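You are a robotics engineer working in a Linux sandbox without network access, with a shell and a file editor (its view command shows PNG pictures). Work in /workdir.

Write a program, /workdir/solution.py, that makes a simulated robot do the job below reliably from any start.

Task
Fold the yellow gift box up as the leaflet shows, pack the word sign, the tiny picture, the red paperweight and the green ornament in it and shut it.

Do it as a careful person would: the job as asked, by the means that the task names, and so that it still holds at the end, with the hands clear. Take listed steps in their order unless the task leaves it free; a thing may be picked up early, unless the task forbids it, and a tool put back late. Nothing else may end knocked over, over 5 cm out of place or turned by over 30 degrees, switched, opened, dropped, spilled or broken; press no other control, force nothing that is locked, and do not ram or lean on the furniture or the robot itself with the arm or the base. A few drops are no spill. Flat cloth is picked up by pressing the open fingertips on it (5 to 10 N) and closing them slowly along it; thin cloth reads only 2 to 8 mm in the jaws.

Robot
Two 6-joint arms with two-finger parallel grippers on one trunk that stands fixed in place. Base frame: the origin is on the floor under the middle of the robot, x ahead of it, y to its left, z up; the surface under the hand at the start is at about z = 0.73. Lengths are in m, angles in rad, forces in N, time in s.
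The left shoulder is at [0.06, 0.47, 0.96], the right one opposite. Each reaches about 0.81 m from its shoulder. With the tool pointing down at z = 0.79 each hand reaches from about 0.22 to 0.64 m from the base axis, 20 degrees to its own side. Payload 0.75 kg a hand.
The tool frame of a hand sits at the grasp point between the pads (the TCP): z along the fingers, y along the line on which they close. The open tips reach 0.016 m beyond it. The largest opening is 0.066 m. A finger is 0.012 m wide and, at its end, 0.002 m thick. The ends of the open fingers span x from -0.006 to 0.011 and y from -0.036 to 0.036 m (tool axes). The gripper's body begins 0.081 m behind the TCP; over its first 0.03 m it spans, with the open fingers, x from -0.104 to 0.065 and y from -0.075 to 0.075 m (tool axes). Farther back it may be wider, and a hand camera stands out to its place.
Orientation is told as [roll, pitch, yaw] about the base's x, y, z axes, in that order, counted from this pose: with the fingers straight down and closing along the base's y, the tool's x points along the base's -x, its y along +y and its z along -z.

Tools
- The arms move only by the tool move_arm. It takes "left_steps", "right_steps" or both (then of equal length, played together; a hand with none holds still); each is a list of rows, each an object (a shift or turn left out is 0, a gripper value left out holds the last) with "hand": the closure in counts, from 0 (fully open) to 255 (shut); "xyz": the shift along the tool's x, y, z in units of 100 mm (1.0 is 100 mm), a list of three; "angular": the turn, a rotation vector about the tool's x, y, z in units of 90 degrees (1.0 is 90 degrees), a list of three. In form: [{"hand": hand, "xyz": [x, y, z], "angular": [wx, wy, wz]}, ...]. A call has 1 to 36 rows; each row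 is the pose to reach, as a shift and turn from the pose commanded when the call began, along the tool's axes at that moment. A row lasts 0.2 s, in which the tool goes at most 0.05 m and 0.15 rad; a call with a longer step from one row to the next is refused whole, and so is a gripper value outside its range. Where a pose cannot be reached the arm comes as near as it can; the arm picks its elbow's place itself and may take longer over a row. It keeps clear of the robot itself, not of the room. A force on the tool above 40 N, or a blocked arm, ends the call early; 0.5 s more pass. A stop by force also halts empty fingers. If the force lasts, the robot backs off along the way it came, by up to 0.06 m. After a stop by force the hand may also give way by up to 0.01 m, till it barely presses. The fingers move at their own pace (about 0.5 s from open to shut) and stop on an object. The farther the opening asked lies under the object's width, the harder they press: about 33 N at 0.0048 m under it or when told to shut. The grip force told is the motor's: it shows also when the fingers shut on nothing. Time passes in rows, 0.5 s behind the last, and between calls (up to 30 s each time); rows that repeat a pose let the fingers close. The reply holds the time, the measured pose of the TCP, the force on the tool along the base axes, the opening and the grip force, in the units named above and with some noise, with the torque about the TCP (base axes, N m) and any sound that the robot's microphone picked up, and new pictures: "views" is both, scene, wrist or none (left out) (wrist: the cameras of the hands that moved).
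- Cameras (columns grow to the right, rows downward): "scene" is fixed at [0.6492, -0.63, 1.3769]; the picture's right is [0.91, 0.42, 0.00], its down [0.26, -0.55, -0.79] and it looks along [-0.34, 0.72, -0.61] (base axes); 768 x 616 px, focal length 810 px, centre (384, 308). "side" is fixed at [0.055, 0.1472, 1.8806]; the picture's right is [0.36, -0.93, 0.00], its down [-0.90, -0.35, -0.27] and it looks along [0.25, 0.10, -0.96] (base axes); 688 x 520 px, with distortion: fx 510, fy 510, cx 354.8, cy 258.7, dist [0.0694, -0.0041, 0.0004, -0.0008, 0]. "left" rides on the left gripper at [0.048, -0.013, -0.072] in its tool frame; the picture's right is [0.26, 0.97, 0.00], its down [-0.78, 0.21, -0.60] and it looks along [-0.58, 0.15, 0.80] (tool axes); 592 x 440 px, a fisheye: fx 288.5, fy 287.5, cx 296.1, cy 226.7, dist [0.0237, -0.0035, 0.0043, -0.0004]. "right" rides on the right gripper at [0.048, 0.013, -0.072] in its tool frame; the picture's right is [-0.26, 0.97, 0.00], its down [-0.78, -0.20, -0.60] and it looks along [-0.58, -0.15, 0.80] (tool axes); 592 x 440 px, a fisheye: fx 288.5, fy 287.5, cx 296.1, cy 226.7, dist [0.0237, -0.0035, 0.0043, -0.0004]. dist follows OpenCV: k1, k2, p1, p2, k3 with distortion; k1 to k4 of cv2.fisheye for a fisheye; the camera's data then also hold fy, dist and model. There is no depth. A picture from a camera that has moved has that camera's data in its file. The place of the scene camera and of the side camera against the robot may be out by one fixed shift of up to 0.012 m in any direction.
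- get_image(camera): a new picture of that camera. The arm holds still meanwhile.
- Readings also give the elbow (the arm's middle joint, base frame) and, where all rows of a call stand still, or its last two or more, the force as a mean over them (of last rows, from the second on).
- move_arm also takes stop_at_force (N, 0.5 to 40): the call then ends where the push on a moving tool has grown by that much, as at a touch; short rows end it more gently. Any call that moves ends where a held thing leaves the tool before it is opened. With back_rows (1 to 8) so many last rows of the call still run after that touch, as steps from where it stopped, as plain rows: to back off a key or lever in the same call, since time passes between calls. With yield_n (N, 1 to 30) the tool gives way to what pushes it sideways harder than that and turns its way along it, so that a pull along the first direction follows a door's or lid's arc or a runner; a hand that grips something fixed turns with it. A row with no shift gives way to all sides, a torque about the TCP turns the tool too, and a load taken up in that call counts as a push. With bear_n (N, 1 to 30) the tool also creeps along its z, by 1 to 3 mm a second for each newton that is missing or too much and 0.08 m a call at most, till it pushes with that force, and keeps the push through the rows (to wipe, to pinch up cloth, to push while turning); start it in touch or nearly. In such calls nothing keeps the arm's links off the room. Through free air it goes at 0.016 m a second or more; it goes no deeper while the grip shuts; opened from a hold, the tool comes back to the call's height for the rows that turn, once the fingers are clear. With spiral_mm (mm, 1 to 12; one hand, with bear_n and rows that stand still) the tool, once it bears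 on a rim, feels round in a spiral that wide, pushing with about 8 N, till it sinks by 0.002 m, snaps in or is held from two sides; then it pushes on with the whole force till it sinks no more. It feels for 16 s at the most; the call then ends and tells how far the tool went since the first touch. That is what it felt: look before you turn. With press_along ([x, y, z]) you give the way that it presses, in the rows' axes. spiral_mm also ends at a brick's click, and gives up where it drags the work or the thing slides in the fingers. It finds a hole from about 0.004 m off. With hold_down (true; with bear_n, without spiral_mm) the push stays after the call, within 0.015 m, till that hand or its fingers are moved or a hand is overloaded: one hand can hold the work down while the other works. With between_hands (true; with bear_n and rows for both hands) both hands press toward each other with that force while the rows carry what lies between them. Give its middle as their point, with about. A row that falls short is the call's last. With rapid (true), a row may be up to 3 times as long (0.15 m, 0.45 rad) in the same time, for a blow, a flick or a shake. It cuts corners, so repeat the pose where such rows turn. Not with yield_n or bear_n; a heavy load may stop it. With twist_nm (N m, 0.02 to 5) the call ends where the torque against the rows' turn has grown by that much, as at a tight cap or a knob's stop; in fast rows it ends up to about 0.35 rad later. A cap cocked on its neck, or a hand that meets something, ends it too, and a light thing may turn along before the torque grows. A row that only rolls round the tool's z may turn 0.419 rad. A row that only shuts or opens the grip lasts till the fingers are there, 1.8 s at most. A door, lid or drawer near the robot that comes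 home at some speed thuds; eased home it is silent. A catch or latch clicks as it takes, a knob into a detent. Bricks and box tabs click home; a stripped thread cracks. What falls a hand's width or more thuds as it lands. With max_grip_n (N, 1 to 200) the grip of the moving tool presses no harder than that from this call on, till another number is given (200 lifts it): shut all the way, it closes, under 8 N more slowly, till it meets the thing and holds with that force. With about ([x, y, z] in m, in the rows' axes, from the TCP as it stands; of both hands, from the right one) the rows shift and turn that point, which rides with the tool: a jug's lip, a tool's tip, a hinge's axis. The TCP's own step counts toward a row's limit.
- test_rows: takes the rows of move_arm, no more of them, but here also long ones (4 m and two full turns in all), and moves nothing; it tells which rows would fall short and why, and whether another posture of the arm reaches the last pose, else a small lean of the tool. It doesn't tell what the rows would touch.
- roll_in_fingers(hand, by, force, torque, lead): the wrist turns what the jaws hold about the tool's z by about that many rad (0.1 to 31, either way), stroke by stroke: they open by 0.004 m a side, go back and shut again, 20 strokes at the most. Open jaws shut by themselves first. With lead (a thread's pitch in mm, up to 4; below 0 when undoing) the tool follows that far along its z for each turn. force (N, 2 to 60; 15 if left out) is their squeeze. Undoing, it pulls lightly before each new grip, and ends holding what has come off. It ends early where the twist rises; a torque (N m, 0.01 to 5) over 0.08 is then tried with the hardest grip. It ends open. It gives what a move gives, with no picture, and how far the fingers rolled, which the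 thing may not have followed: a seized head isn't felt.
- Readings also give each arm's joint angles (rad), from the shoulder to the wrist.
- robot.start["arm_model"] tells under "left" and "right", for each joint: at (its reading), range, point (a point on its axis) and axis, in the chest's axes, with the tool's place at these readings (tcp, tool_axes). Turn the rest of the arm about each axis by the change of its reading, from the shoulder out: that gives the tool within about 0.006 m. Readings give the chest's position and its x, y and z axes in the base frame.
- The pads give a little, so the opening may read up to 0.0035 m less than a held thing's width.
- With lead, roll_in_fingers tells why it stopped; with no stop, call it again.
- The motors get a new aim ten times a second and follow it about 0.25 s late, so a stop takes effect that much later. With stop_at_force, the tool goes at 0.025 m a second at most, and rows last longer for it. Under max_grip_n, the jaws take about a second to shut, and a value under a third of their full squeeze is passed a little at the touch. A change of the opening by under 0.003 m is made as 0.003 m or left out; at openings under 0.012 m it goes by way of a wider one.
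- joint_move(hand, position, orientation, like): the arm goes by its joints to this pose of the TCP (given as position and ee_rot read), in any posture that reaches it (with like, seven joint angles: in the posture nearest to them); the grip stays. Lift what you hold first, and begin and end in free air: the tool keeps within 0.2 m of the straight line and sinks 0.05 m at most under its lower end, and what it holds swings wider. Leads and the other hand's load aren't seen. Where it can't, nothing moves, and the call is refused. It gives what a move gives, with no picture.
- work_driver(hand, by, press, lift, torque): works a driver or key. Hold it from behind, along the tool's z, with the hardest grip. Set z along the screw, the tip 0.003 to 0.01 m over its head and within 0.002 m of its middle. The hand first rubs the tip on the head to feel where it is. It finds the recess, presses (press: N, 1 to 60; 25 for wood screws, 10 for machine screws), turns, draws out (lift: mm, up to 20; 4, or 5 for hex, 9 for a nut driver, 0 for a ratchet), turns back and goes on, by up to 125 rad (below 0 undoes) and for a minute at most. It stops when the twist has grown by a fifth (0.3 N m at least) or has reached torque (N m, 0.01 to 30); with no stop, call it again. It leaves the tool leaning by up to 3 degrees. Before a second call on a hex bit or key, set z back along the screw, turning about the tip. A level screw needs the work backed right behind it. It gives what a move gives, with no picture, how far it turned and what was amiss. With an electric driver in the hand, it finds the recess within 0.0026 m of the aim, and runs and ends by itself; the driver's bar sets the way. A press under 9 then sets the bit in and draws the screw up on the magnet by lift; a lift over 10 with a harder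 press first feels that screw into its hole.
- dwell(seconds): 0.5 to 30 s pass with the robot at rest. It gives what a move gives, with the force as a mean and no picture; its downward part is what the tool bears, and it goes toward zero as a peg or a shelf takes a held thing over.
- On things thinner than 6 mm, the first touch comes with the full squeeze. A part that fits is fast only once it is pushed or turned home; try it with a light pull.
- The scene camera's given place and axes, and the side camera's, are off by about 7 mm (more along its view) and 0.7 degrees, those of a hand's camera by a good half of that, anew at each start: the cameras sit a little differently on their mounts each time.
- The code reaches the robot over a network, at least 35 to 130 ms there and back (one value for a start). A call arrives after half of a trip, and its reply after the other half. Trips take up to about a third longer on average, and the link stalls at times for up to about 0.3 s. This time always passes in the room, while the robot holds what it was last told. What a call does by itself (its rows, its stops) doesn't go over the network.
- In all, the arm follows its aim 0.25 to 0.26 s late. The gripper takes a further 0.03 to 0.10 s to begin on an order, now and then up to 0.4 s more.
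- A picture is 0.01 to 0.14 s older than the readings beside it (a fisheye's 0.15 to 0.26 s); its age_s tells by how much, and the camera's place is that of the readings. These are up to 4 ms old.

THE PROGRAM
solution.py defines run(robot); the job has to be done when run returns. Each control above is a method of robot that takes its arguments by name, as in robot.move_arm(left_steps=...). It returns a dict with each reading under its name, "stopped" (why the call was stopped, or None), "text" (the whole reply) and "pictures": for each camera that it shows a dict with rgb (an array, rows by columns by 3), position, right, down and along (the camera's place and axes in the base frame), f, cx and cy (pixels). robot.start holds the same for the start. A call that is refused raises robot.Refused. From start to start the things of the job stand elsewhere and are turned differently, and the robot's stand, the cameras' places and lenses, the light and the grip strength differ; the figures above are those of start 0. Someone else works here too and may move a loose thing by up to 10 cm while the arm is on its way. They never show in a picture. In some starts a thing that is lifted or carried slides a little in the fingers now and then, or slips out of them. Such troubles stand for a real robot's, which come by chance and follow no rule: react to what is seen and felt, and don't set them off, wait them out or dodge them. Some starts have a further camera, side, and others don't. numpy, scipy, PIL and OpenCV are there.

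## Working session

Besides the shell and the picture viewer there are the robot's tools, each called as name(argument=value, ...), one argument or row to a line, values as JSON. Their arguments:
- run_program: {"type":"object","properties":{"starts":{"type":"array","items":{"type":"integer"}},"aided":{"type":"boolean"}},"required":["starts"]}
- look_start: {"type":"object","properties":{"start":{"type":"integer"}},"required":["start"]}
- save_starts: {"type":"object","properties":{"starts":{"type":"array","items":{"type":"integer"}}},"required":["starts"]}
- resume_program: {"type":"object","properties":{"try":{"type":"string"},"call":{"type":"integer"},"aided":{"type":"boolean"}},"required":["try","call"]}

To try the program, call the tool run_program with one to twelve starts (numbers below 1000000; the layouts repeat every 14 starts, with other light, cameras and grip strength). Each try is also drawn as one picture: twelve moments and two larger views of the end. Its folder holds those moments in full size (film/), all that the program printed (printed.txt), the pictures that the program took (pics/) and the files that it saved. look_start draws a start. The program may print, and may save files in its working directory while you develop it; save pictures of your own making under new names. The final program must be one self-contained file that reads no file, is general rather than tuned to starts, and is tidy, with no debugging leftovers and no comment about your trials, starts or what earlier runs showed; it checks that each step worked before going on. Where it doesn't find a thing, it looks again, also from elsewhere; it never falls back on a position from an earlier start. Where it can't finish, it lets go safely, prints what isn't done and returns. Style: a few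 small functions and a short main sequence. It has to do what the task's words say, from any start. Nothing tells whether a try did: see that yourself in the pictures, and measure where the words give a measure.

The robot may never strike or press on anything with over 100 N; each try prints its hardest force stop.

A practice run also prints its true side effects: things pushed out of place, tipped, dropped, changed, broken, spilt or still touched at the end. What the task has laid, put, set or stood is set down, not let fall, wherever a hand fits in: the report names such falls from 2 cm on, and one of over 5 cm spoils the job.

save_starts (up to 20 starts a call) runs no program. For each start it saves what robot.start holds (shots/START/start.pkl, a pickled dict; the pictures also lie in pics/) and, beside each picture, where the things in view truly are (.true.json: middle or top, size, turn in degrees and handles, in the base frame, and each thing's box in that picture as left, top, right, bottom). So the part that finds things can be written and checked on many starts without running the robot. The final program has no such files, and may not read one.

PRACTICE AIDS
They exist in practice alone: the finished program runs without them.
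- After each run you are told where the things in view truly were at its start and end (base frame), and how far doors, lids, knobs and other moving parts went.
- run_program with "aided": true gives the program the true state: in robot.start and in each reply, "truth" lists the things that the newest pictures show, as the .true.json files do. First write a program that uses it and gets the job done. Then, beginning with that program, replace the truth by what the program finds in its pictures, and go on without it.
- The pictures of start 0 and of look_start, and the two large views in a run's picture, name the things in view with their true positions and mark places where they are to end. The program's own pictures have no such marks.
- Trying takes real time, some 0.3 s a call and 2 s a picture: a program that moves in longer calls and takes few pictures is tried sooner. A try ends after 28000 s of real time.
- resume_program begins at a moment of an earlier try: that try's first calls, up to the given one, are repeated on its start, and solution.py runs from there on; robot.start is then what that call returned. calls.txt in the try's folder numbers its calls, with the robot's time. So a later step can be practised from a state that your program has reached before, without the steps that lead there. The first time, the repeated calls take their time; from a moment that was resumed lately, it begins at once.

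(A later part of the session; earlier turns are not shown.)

```bash
cd /workdir; ls -la; cat solution.py
```

```text
total 208
drwxr-xr-x  7 agent agent  4096 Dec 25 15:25 .
drwxr-xr-x 22 root  root   4096 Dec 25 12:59 ..
drwxr-xr-x  2 agent agent  4096 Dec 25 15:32 __pycache__
-rw-r--r--  1 agent agent  1101 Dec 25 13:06 agg.py
-rw-r--r--  1 agent agent  1204 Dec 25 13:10 an1.py
-rw-r--r--  1 agent agent   399 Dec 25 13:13 an2.py
-rw-r--r--  1 agent agent  1341 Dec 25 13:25 an3.py
-rw-r--r--  1 agent agent  1145 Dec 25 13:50 an4.py
-rw-r--r--  1 agent agent   854 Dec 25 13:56 an5.py
-rw-r--r--  1 agent agent  1106 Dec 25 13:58 an6.py
-rw-r--r--  1 agent agent   905 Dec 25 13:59 an7.py
-rw-r--r--  1 agent agent  1511 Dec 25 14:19 an8.py
-rw-r--r--  1 agent agent   991 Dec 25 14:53 an9.py
-rw-r--r--  1 agent agent 18801 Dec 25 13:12 cal5.pkl
-rw-r--r--  1 agent agent   325 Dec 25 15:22 calls.py
-rw-r--r--  1 agent agent  8754 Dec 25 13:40 core.py
-rw-r--r--  1 agent agent  4691 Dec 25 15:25 dev.py
-rw-r--r--  1 agent agent   153 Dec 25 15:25 dry.py
-rw-r--r--  1 agent agent  3317 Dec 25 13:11 fit0.py
-rw-r--r--  1 agent agent  3190 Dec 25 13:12 fit1.py
-rw-r--r--  1 agent agent  1480 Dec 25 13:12 fit2.py
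-rw-r--r--  1 agent agent  1306 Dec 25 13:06 geo.py
-rw-r--r--  1 agent agent  1272 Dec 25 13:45 lay.py
-rw-r--r--  1 agent agent  3984 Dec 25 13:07 lib.py
-rw-r--r--  1 agent agent   839 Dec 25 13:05 mont.py
-rw-r--r--  1 agent agent   712 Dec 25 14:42 off.py
-rw-r--r--  1 agent agent 14837 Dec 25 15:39 ops.py
drwxr-xr-x  2 agent agent  4096 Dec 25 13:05 pics
-rw-r--r--  1 agent agent  1032 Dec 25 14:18 plot.py
-rw-r--r--  1 agent agent 11086 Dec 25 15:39 rig.py
drwxr-xr-x 36 agent agent  4096 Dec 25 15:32 runs
-rw-r--r--  1 agent agent  9611 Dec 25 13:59 see.py
drwxr-xr-x 16 agent agent  4096 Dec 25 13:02 shots
-rw-r--r--  1 agent agent   332 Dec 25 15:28 solution.py
drwxr-xr-x  3 agent agent  4096 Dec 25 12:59 start0
-rw-r--r--  1 agent agent   523 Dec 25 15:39 t1.py
import sys; sys.path.insert(0,'/workdir')
from dev import *; from ops import *
def run(robot): drive(robot,main,'032_start1')
def main(g):
    box=g.est
    s=1; raise_flap(g,box,('side',s),[(10,30),(20,40)],[(0,-10),(-25*s,-10),(0,-20),(-25*s,-20)],132)
    box.angles['side',s]=80; box=locate(g,box,[('side',s)]); g.mark('sides')
```

```bash
cd /workdir; cat rig.py
```

```text
import numpy as np, cv2
from scipy.spatial.transform import Rotation
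from scipy.optimize import least_squares
from scipy.ndimage import map_coordinates, gaussian_filter
from numpy.linalg import inv, norm
np.set_printoptions(precision=3,suppress=True,linewidth=200)
TABLE = 0.73
DOWN = np.diag([-1.0, 1, -1])
SIDE = {'left': -1, 'right': 1}
TIP = np.array([0, 0, 16.0])
STIFFNESS = np.array([70, 280, 330, 32, 130, 30.0])
SAG = np.array([[0, 22, -13, 0, 8, 0], [0, -60, 35, 0, -20, 0]]) / 1000
DEADBAND = np.array([[1.4, 3.5, 7.5, 3.7, 3.2, 1.5], [0, 23, 0, 0, 0, 0]]) / 1000
LIMIT = np.array([[-3.1, 3.1], [-1.8, 1.25], [-0.15, 3.1], [-3.1, 3.1], [-1.85, 2.2], [-3.1, 3.1]])
class Trouble(Exception):
    pass
def sin(a): return np.sin(np.radians(a))
def cos(a): return np.cos(np.radians(a))
def turn(axis, angle): return Rotation.from_rotvec(np.asarray(axis, float) * angle).as_matrix()
def rx(a): c,s=np.cos(a),np.sin(a); return np.array([[1,0,0],[0,c,-s],[0,s,c]])
def ry(a): c,s=np.cos(a),np.sin(a); return np.array([[c,0,s],[0,1,0],[-s,0,c]])
def rz(a): c,s=np.cos(a),np.sin(a); return np.array([[c,-s,0],[s,c,0],[0,0,1]])
def pose(p, R=np.eye(3)):
    T = np.eye(4); T[:3, :3] = R; T[:3, 3] = p; return T
def twist(x): return pose(x[:3], turn(x[3:], 1))
def unit(v): return np.asarray(v, float) / norm(v)
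def wrap(a): return (a + np.pi) % (2 * np.pi) - np.pi
def rotvec(R): return Rotation.from_matrix(R).as_rotvec()
def apply(T, P): return np.asarray(P) @ T[:3, :3].T + T[:3, 3]
def aim(z, back):
    """Tool axes with the fingers along z and the big camera block towards back."""
    z = unit(z); x = -unit(np.asarray(back) - np.dot(back, z) * z)
    return np.array([x, np.cross(z, x), z]).T
def blend(A, B, t):
    return pose(A[:3, 3] * (1 - t) + B[:3, 3] * t, A[:3, :3] @ turn(rotvec(A[:3, :3].T @ B[:3, :3]), t))
def gap(A, B): return norm(A[:3, 3] - B[:3, 3]), norm(rotvec(A[:3, :3].T @ B[:3, :3]))
def shoulder(name): return np.array([0.06, -0.47 * SIDE[name], 0.96])
def chain(name, q):
    s=SIDE[name]; p=shoulder(name); R=rz(s*q[0]); P=[p,p]; A=[s*R[:,2],R[:,1]]
    R=R@ry(q[1]); p=p+R@[0.06,0,0.3]; P.append(p); A.append(R[:,1])
    R=R@ry(q[2]); p=p+R@[0,0,0.3]; P.append(p); A.append(s*R[:,2])
    R=R@rz(s*q[3]); P.append(p); A.append(R[:,1])
    R=R@ry(q[4]); P.append(p); A.append(s*R[:,2])
    return pose(p+R@[0,0,0.2],R@rz(s*q[5])),np.array(P),np.array(A)
def fk(name, q): return chain(name, q)[0]
def ik(name, T, near=None):
    s=SIDE[name]; w=T[:3,3]-0.2*T[:3,2]-shoulder(name); a=np.arctan2(w[1],w[0]); r=np.hypot(*w[:2]); d=norm(w)
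    L=np.hypot(.06,.3); o=np.arctan2(.06,.3)
    if d>L+.299: raise Trouble('out of reach of the %s arm: %s'%(name,T[:3,3]))
    q2=np.arctan2(r,w[2])-np.arccos((L*L+d*d-.09)/(2*L*d))-o
    q4=np.pi-np.arccos((L*L+.09-d*d)/(2*L*.3))+o
    M=(rz(a)@ry(q2+q4)).T@T[:3,:3]
    b=np.arccos(np.clip(M[2,2],-1,1)); u=np.arctan2(M[1,2],M[0,2]); v=np.arctan2(M[2,1],-M[2,0])
    c=[np.array([s*a,q2,q4,s*u,b,s*v]),np.array([s*a,q2,q4,s*wrap(u+np.pi),-b,s*wrap(v+np.pi)])]
    return c[0] if near is None else min(c,key=lambda q:np.abs(wrap(q-near)).sum())
def read_pose(reply, name):
    return pose(reply[name+'_position'],Rotation.from_euler('xyz',reply[name+'_ee_rot']).as_matrix()@DOWN)
def counts(opening): return int(round(255 * (1 - opening / 66)))
class Arm:
    def __init__(self, name, reply):
        self.name = name
        self.offset = np.zeros(6); self.mount = np.zeros(6)
        self.command = read_pose(reply, name)
        self.bias = np.zeros(6); self.way = np.zeros(6); self.load = np.zeros(6); self.grip = 0; self.unsure = False
        self.read(reply); self.goal = self.q; self.sag = np.zeros(6)
    def read(self, reply):
        rough = np.array(reply[self.name + '_joint angles'])[[0, 1, 3, 4, 5, 6]]
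        try: self.q = ik(self.name, read_pose(reply, self.name), rough)
        except Trouble: self.q = rough
        if np.abs(self.q - rough).max() > 0.01: self.q = rough
        self.force = np.array(reply[self.name + '_wrist_force']); self.opening = reply[self.name + '_opening'] * 1000
    @property
    def pose(self): return fk(self.name, self.q + self.offset)
    def orders(self, poses, forces=None, point=TIP):
        """Joint orders that bring the true tool through the poses while it exerts the forces."""
        q = self.q if forces is None else self.goal; start = self.load; out = []
        for i, T in enumerate(poses):
            before = q
            q = ik(self.name, T, q + self.offset) - self.offset
            _, P, A = chain(self.name, q)
            if forces is None: self.load = start * max(0, 1 - (i + 1) / min(3, len(poses)))
            else: self.load = np.cross(A, apply(T, np.asarray(point) / 1000) - P) @ forces[i] / STIFFNESS
            self.way = np.clip(self.way + (q - before) / 0.0012, -1, 1)
            reach = np.array([1, np.hypot(*(P[4] - P[0])[:2])]); self.sag = reach @ SAG + self.bias
            out.append(q + self.load + self.sag + self.way * (reach @ DEADBAND))
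        self.goal = q
        return out
def between(A, poses, step):
    """The poses with points added, at most step (mm) apart."""
    out = []
    for B in poses:
        d, a = gap(A, B); n = max(1, int(np.ceil(max(d * 1000 / step, a / min(0.1, step * 0.008)) - 1e-6)))
        out += [blend(A, B, (i + 1) / n) for i in range(n)]; A = B
    return out
class Rig:
    def __init__(self, robot):
        self.robot = robot; self.reply = robot.start
        self.left, self.right = self.arms = [Arm(name, robot.start) for name in SIDE]
    def take(self, reply):
        self.reply = reply
        for arm in self.arms:
            arm.read(reply)
            if reply['stopped'] and 'measured one' in reply['stopped']:
                arm.command = read_pose(reply, arm.name); arm.load = np.zeros(6)
        return reply
    def play(self, orders, grips=None, **options):
        """Sends joint orders, {arm: [q, ...]}, as rows. False if the move was stopped."""
        last = {arm: arm.command for arm in orders}; rows = []; hands = []
        for i in range(max(map(len, orders.values()))):
            new = {arm: fk(arm.name, Q[min(i, len(Q) - 1)]) for arm, Q in orders.items()}
            n = int(max(max(np.divide(gap(last[arm], new[arm]), (0.048, 0.145))) for arm in orders)) + 1
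            rows += [{arm: blend(last[arm], new[arm], (k + 1) / n) for arm in orders} for k in range(n)]; last = new
            hands += [grips and grips[min(i, len(grips) - 1)]] * n
        for k in range(0, len(rows), 36):
            steps = {}
            for arm in orders:
                shifts = [inv(arm.command) @ row[arm] for row in rows[k:k + 36]]
                steps[arm.name + '_steps'] = [dict(hand=arm.grip if hand is None else hand, xyz=(S[:3, 3] * 10).tolist(), angular=(rotvec(S[:3, :3]) / (np.pi / 2)).tolist()) for S, hand in zip(shifts, hands[k:])]
            reply = self.robot.move_arm(**steps, **options)
            for arm in orders: arm.command = rows[k:k + 36][-1][arm]
            if self.take(reply)['stopped']: raise Trouble('the arm was stopped by force')
            if 'out of reach' in reply['text']:
                for arm in orders: arm.command = fk(arm.name, arm.q + arm.sag); arm.load = np.zeros(6); arm.unsure = True
                raise Trouble('the arm fell short')
    def go(self, arm, *poses, step=15, grip=None, rest=1, free=True, **options):
        path = between(arm.pose, poses, step)
        if step > 6:
            A, B = ([arm.pose] + path)[-2:]; path[-1:] = [blend(A, B, t) for t in (0.6, 0.9, 1)]
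        if grip is not None: arm.grip = grip
        start = arm.q; Q = arm.orders(path)
        self.play({arm: Q + Q[-1:] * rest}, **options)
        miss = arm.goal - arm.q
        if free and rest and np.abs(miss).max() < 0.03: arm.bias = arm.bias + miss * np.where(np.abs(arm.q - start) > 0.004, 0.45, 0.15)
    def fly(self, arm, T, **options):
        if arm.unsure:
            C = arm.command; arm.unsure = False
            self.take(self.robot.joint_move(hand=arm.name, position=C[:3, 3].tolist(), orientation=Rotation.from_matrix(C[:3, :3] @ DOWN).as_euler('xyz').tolist(), like=np.insert(arm.q, 2, 0).tolist()))
        a, b = arm.q + arm.offset, ik(arm.name, T)
        n = int(max(np.abs(b - a).max() / 0.09, gap(arm.pose, T)[0] / 0.035)) + 1
        return self.go(arm, *[fk(arm.name, a + (b - a) * (i + 1) / n) for i in range(n)], step=45, **options)
    def push(self, arm, force, point=TIP):
        """Builds up a force where the tool stands."""
        Q = arm.orders([arm.pose] * 3, [np.asarray(force) * t for t in (0.34, 0.67, 1)], point)
        return self.play({arm: Q + Q[-1:]})
    def wait(self, seconds): self.take(self.robot.dwell(seconds=seconds))
    def picture(self, camera): return self.robot.get_image(camera=camera)['pictures'][camera]
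class Frame:
    """A frame on the table; points in it are in mm."""
    def __init__(self, x, y, yaw): self.x, self.y, self.yaw = x, y, yaw; self.T = pose([x, y, TABLE], rz(yaw))
    def point(self, p): return apply(self.T, np.asarray(p) / 1000)
    def way(self, v): return self.T[:3, :3] @ v
    def tool(self, p, R, point=TIP): return self.T @ pose((np.asarray(p) - R @ point) / 1000, R)
    def place(self, arm, point=TIP): return apply(inv(self.T) @ arm.pose, np.asarray(point) / 1000) * 1000
def block(x, y, z, step=12):
    axes = [np.linspace(a, b, int((b - a) / step) + 2) for a, b in (x, y, z)]
    P = np.stack(np.meshgrid(*axes), -1).reshape(-1, 3)
    return P[((P == P.min(0)) | (P == P.max(0))).any(1)]
PALM = np.vstack([block((-22, 18), (-77, 77), (-100, -75)), block((-40, 22), (-32, 32), (-230, -100), 16),
                  block((-120, -40), (-23, 23), (-140, -96), 16), block((18, 65), (-22, 22), (-95, -70), 16)])
FINGER = np.array([(x * (6 + 21 * t), y, 16 - 64 * u) for u in np.arange(0, 1.45, 0.12) for t in [min(u, 1)] for x in (-1, 0, 1) for y in (4 * t, 2 + 26 * t)])
RING = np.array([(cos(a), sin(a)) for a in range(0, 360, 45)]) * 0.03
def hull(arm, q, opening=0):
    """Points on the hand and forearm at the true joint angles q."""
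    T, P, A = chain(arm.name, q); finger = FINGER + (0, opening / 2, 0)
    forearm = np.linspace(P[2], P[3], 14)[:, None] + RING @ [A[2], np.cross(A[2], A[3])]
    return np.vstack([apply(T, np.vstack([finger, finger * (1, -1, 1), PALM]) / 1000), forearm.reshape(-1, 3)])
def sweep(arm, poses, opening=0):
    """The points that the arm covers at the poses, and the room (mm) left to its limits, the table and the robot's shelf."""
    try: Q = np.array([ik(arm.name, T) for T in poses])
    except Trouble: return None, -np.inf
    points = np.array([hull(arm, q, opening) for q in Q]); body = points[:, 2 * len(FINGER):].reshape(-1, 3)
    joints = min((Q - LIMIT[:, 0]).min(), (LIMIT[:, 1] - Q).min(), Q[:, 4].min() - 0.03, Q[:, 2].min() - 0.45, 1.5 - np.abs(np.diff(Q, axis=0)).max(initial=0))
    points = points.reshape(-1, 3); shelf = np.maximum(points[:, 0] - 0.175, points[:, 2] - 0.85).min()
    return points, min(joints * 150, shelf * 1000, (body[:, 2].min() - TABLE) * 1000)
```

```bash
cd /workdir; cat see.py
```

```text
from rig import *
from scipy.spatial import cKDTree
X,Y,Z=np.eye(3)
CARD = 3.0
def mirrored(half): return half + [(-x, y) for x, y in half[::-1]]
def make_panels():
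    """name: (parent, a point of the crease, the way the panel extends, outline), flat, in mm."""
    panels = {
        'base': (None, None, None, mirrored([(85.5, -70.6), (85.5, 70.6)])),
        'front': ('base', (0, -70.6), -Y, mirrored([(85.5, -70.6), (85.5, -109.5)])),
        'top': ('front', (0, -109.5), -Y, mirrored([(82.5, -109.5), (82.3, -116.4)])),
        'inner': ('top', (0, -116.4), -Y, mirrored([(82.3, -116.4), (81.3, -154.9), (65.5, -154.9), (63, -157.4), (31.5, -157.4), (29, -154.9)])),
        'back': ('base', (0, 70.6), Y, mirrored([(85.5, 70.6), (85.5, 109.7)])),
        'lid': ('back', (0, 109.7), Y, mirrored([(81.2, 109.7), (81.2, 241)])),
        'tuck': ('lid', (0, 241), Y, mirrored([(76.2, 241), (65.3, 273)]))}
    for s in (-1, 1):
        for name, parent, point, way, outline in (
                ('side', 'base', (85.5, 0), X, [(85.5, -67.2), (125, -67.2), (125, 67.2), (85.5, 67.2)]),
                ('front ear', ('side', s), (0, -67.2), -Y, [(88.5, -67.2), (88.5, -117.9), (113.6, -117.9), (123, -97), (123, -67.2)]),
                ('back ear', ('side', s), (0, 67.2), Y, [(88.5, 67.2), (88.5, 114.4), (113.2, 114.4), (123, 94), (123, 67.2)]),
                ('wing', 'lid', (81.2, 0), X, [(81.2, 115), (90.8, 118.5), (100.1, 128.2), (107.1, 139.4), (112.5, 151.5), (112.5, 223.4), (81.2, 235.7)])):
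            panels[name, s] = (parent, (s * point[0], point[1]), way * (s, 1, 1), [(s * x, y) for x, y in outline])
    return panels
PANELS = make_panels()
def rim(outline, step=4.0):
    """Points along an outline on both faces of the card, and the outline's direction there."""
    A = np.array(outline, float); points = []; ways = []
    for a, b in zip(A, np.roll(A, -1, 0)):
        n = int(np.ceil(norm(b - a) / step)); points += [a + (b - a) * (i + 0.5) / n for i in range(n)]; ways += [unit(b - a)] * n
    n = len(points)
    return np.c_[np.tile(points, (2, 1)), np.repeat([0, CARD], n)], np.c_[np.tile(ways, (2, 1)), np.zeros(2 * n)]
RIMS = {name: rim(panel[3]) for name, panel in PANELS.items()}
def folded(angles):
    """Where each panel is (mm, box frame) at these crease angles (degrees)."""
    places = {'base': np.eye(4)}
    for name, (parent, point, way, _) in PANELS.items():
        if parent:
            R = turn(np.cross(way, Z), np.radians(angles.get(name, 0))); p = np.array([*point, CARD / 2])
            places[name] = places[parent] @ pose(p - R @ p, R)
    return places
def camera_pose(pic):
    u, _, v = np.linalg.svd(np.array([pic['right'], pic['down'], pic['along']]).T)
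    return pose(pic['position'], u @ v)
def project(pic, C, P):
    x, y, z = np.moveaxis(apply(inv(C), P), -1, 0); k = pic.get('dist')
    if pic.get('model') == 'fisheye':
        r = np.hypot(x, y) + 1e-12; t = np.minimum(np.arctan2(r, z), 1.75); g = t * np.polyval([*k[::-1], 1], t * t) / r
        u, v = x * g, y * g
    else:
        u, v = x / np.maximum(z, 1e-3), y / np.maximum(z, 1e-3)
        if k is not None:
            r = np.minimum(u * u + v * v, 2); g = np.polyval([k[4], k[1], k[0], 1], r)
            u, v = u * g + 2 * k[2] * u * v + k[3] * (r + 2 * u * u), v * g + k[2] * (r + 2 * v * v) + 2 * k[3] * u * v
    return np.stack([pic['cx'] + pic['f'] * u, pic['cy'] + pic.get('fy', pic['f']) * v], -1)
def sample(image, uv, outside=0.0):
    return map_coordinates(image, [uv[..., 1], uv[..., 0]], order=1, cval=outside)
class View:
    """A picture with its yellow card marked: kind is 1 on card, -1 off it and 0 where it is too dark to tell."""
    def __init__(self, pic, arm=None, reply=None):
        self.pic, self.arm, self.nominal = pic, arm, camera_pose(pic)
        if arm: self.q, self.held = arm.q.copy(), inv(read_pose(reply, arm.name)) @ self.nominal
        r, g, b = (gaussian_filter(pic['rgb'][..., i].astype(np.float32), 0.7) + 8 for i in range(3))
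        yellow = np.log(g / b); warm = np.log(r / g); lit = g > 62; tint = yellow - warm
        bright = tint[g > 0.75 * np.percentile(g, 90)]
        wood = np.median(np.r_[0.1, bright[(bright > 0) & (bright < 0.27)]]); top = np.median(np.r_[0.6, bright[bright > wood + 0.12]])
        card = (tint > wood + np.clip(0.45 * (top - wood), 0.07, 0.22)) & (warm > -0.1)
        self.kind = np.where(card, 1.0, -1.0) * lit
        gy, gx = np.gradient(yellow); size = np.hypot(gx, gy)
        v, u = np.nonzero((size > 0.02) & lit); n = -np.c_[gx[v, u], gy[v, u]] / size[v, u, None]; p = np.c_[u, v]
        a, c, m = sample(size, p - n), sample(size, p + n), size[v, u]
        keep = (m >= a) & (m > c) & (sample(self.kind, p - 3 * n) > 0.9) & (sample(self.kind, p + 3 * n) < -0.9) & (sample(self.kind, p + 5 * n) < -0.9)
        p = p + n * (0.5 * (a - c) / np.minimum(a - 2 * m + c, -1e-6))[:, None]
        self.edge, self.normal = p[keep][::3], n[keep][::3]
    def camera(self, offset=None, mount=None):
        if not self.arm: return self.nominal
        if offset is None: offset, mount = self.arm.offset, self.arm.mount
        return fk(self.arm.name, self.q + offset) @ twist(mount) @ self.held
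class Box(Frame):
    def __init__(self, x, y, yaw, angles=()):
        super().__init__(x, y, yaw); self.angles = dict(angles)
    def rims(self, shift=0.0):
        places = folded(self.angles)
        return [self.point(apply(places[name], P + shift * ways)) for name, (P, ways) in RIMS.items()]
    def mask(self, view, C):
        mask = np.zeros(view.kind.shape, np.uint8)
        for P in self.rims():
            low, high = np.split(np.clip(project(view.pic, C, P) * 8, -3e4, 3e4).round().astype(np.int32), 2)
            for face in (low, high, *np.stack([low, high, np.roll(high, 1, 0), np.roll(low, 1, 0)], 1)):
                cv2.fillPoly(mask, [face], 1, shift=3)
        return mask.astype(np.float32)
    def silhouette(self, view, C):
        """Which rim points are on the box's outline in the view, where, and their outward normals."""
        uv = project(view.pic, C, np.vstack(self.rims())); t = project(view.pic, C, np.vstack(self.rims(0.5))) - uv
        n = np.c_[t[:, 1], -t[:, 0]] / (norm(t, axis=1)[:, None] + 1e-9); mask = self.mask(view, C)
        a, b = sample(mask, uv + 2 * n, 1), sample(mask, uv - 2 * n, 1)
        index = np.nonzero(np.minimum(a, b) < 0.3)[0]; index = index[np.abs(a - b)[index] > 0.5]
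        return index, uv[index], (n * np.sign(b - a)[:, None])[index]
def fit(box, views, creases=(), arms=(), slack=(0.01, 0.05), radii=(24, 12, 6, 3, 2)):
    """Fits the box's place, these creases and these arms' errors to the card's edges. Gives the box and the share of edges explained."""
    sigma = np.r_[slack[0], slack[0], slack[1], [15] * len(creases), ([0.01, 0.02, 0.02, 0.04, 0.04, 0.04] + [0.004] * 3 + [0.007] * 3) * len(arms)]
    mean = np.r_[box.x, box.y, box.yaw, [box.angles.get(c, 0) for c in creases], np.zeros(12 * len(arms))]
    x = np.r_[np.zeros(3 + len(creases)), np.ravel([(a.offset, a.mount) for a in arms])] / sigma
    def unpack(x):
        p = mean + x * sigma; errors = dict(zip(arms, p[3 + len(creases):].reshape(-1, 2, 6)))
        return Box(*p[:3], {**box.angles, **dict(zip(creases, p[3:]))}), errors, [v.camera(*errors.get(v.arm, ())) for v in views]
    for radius in radii:
        now, _, cameras = unpack(x); pairs = []
        for view, C in zip(views, cameras):
            index, uv, n = now.silhouette(view, C); reach = 2.5 * radius + 8
            if len(index) and len(view.edge):
                d, k = cKDTree(np.c_[uv, n * reach]).query(np.c_[view.edge, view.normal * reach]); ok = d < reach
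                pairs.append((index[k[ok]], view.edge[ok], n[k[ok]]))
            else: pairs.append((index[:0], uv[:0], n[:0]))
        def misses(x):
            now, _, cameras = unpack(x); P = np.vstack(now.rims())
            return np.concatenate([((project(v.pic, C, P[i]) - e) * n).sum(1) for v, C, (i, e, n) in zip(views, cameras, pairs)])
        for _ in range(3):
            r = misses(x); J = np.array([misses(x + 1e-3 * d) - r for d in np.eye(len(x))]).T / 1e-3
            w = 1 / (1 + (2 * r / radius) ** 2) / (1.5 * radius) ** 2
            x = x - np.linalg.solve(J.T @ (J * w[:, None]) + np.eye(len(x)), J.T @ (w * r) + x)
    found, errors, _ = unpack(x)
    for arm in arms: arm.offset, arm.mount = errors[arm]
    found.edges = int((np.abs(misses(x)) < 1.5).sum()); found.share = found.edges / max(1, len(misses(x))); found.rms=np.median(np.abs(misses(x)))
    return found
def find_blank(views, near=None):
    """The place of the flat blank that best covers the card seen on the table."""
    cell = 0.005; x, y = np.meshgrid(np.arange(-0.1, 0.95, cell), np.arange(-0.6, 0.75, cell), indexing='ij')
    ground = np.stack([x, y, np.full_like(x, TABLE)], -1)
    seen = sum(sample(v.kind, project(v.pic, v.camera(), ground)) for v in views).astype(np.float32)
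    best = (-np.inf,)
    for yaw in np.radians(np.arange(-180, 180, 3)) if near is None else near.yaw + np.radians(np.arange(-15, 16, 1.5)):
        shape = np.zeros((131, 131), np.uint8)
        for panel in PANELS.values():
            cv2.fillPoly(shape, [((np.array(panel[3]) @ rz(yaw)[:2, :2].T / 1000 / cell + 65)[:, ::-1] * 8).round().astype(np.int32)], 1, shift=3)
        score = cv2.filter2D(seen, -1, shape.astype(np.float32), borderType=cv2.BORDER_CONSTANT); i = np.unravel_index(score.argmax(), score.shape)
        best = max(best, (score[i] / shape.sum(), x[i], y[i], yaw))
    return Box(*best[1:]), best[0]
```

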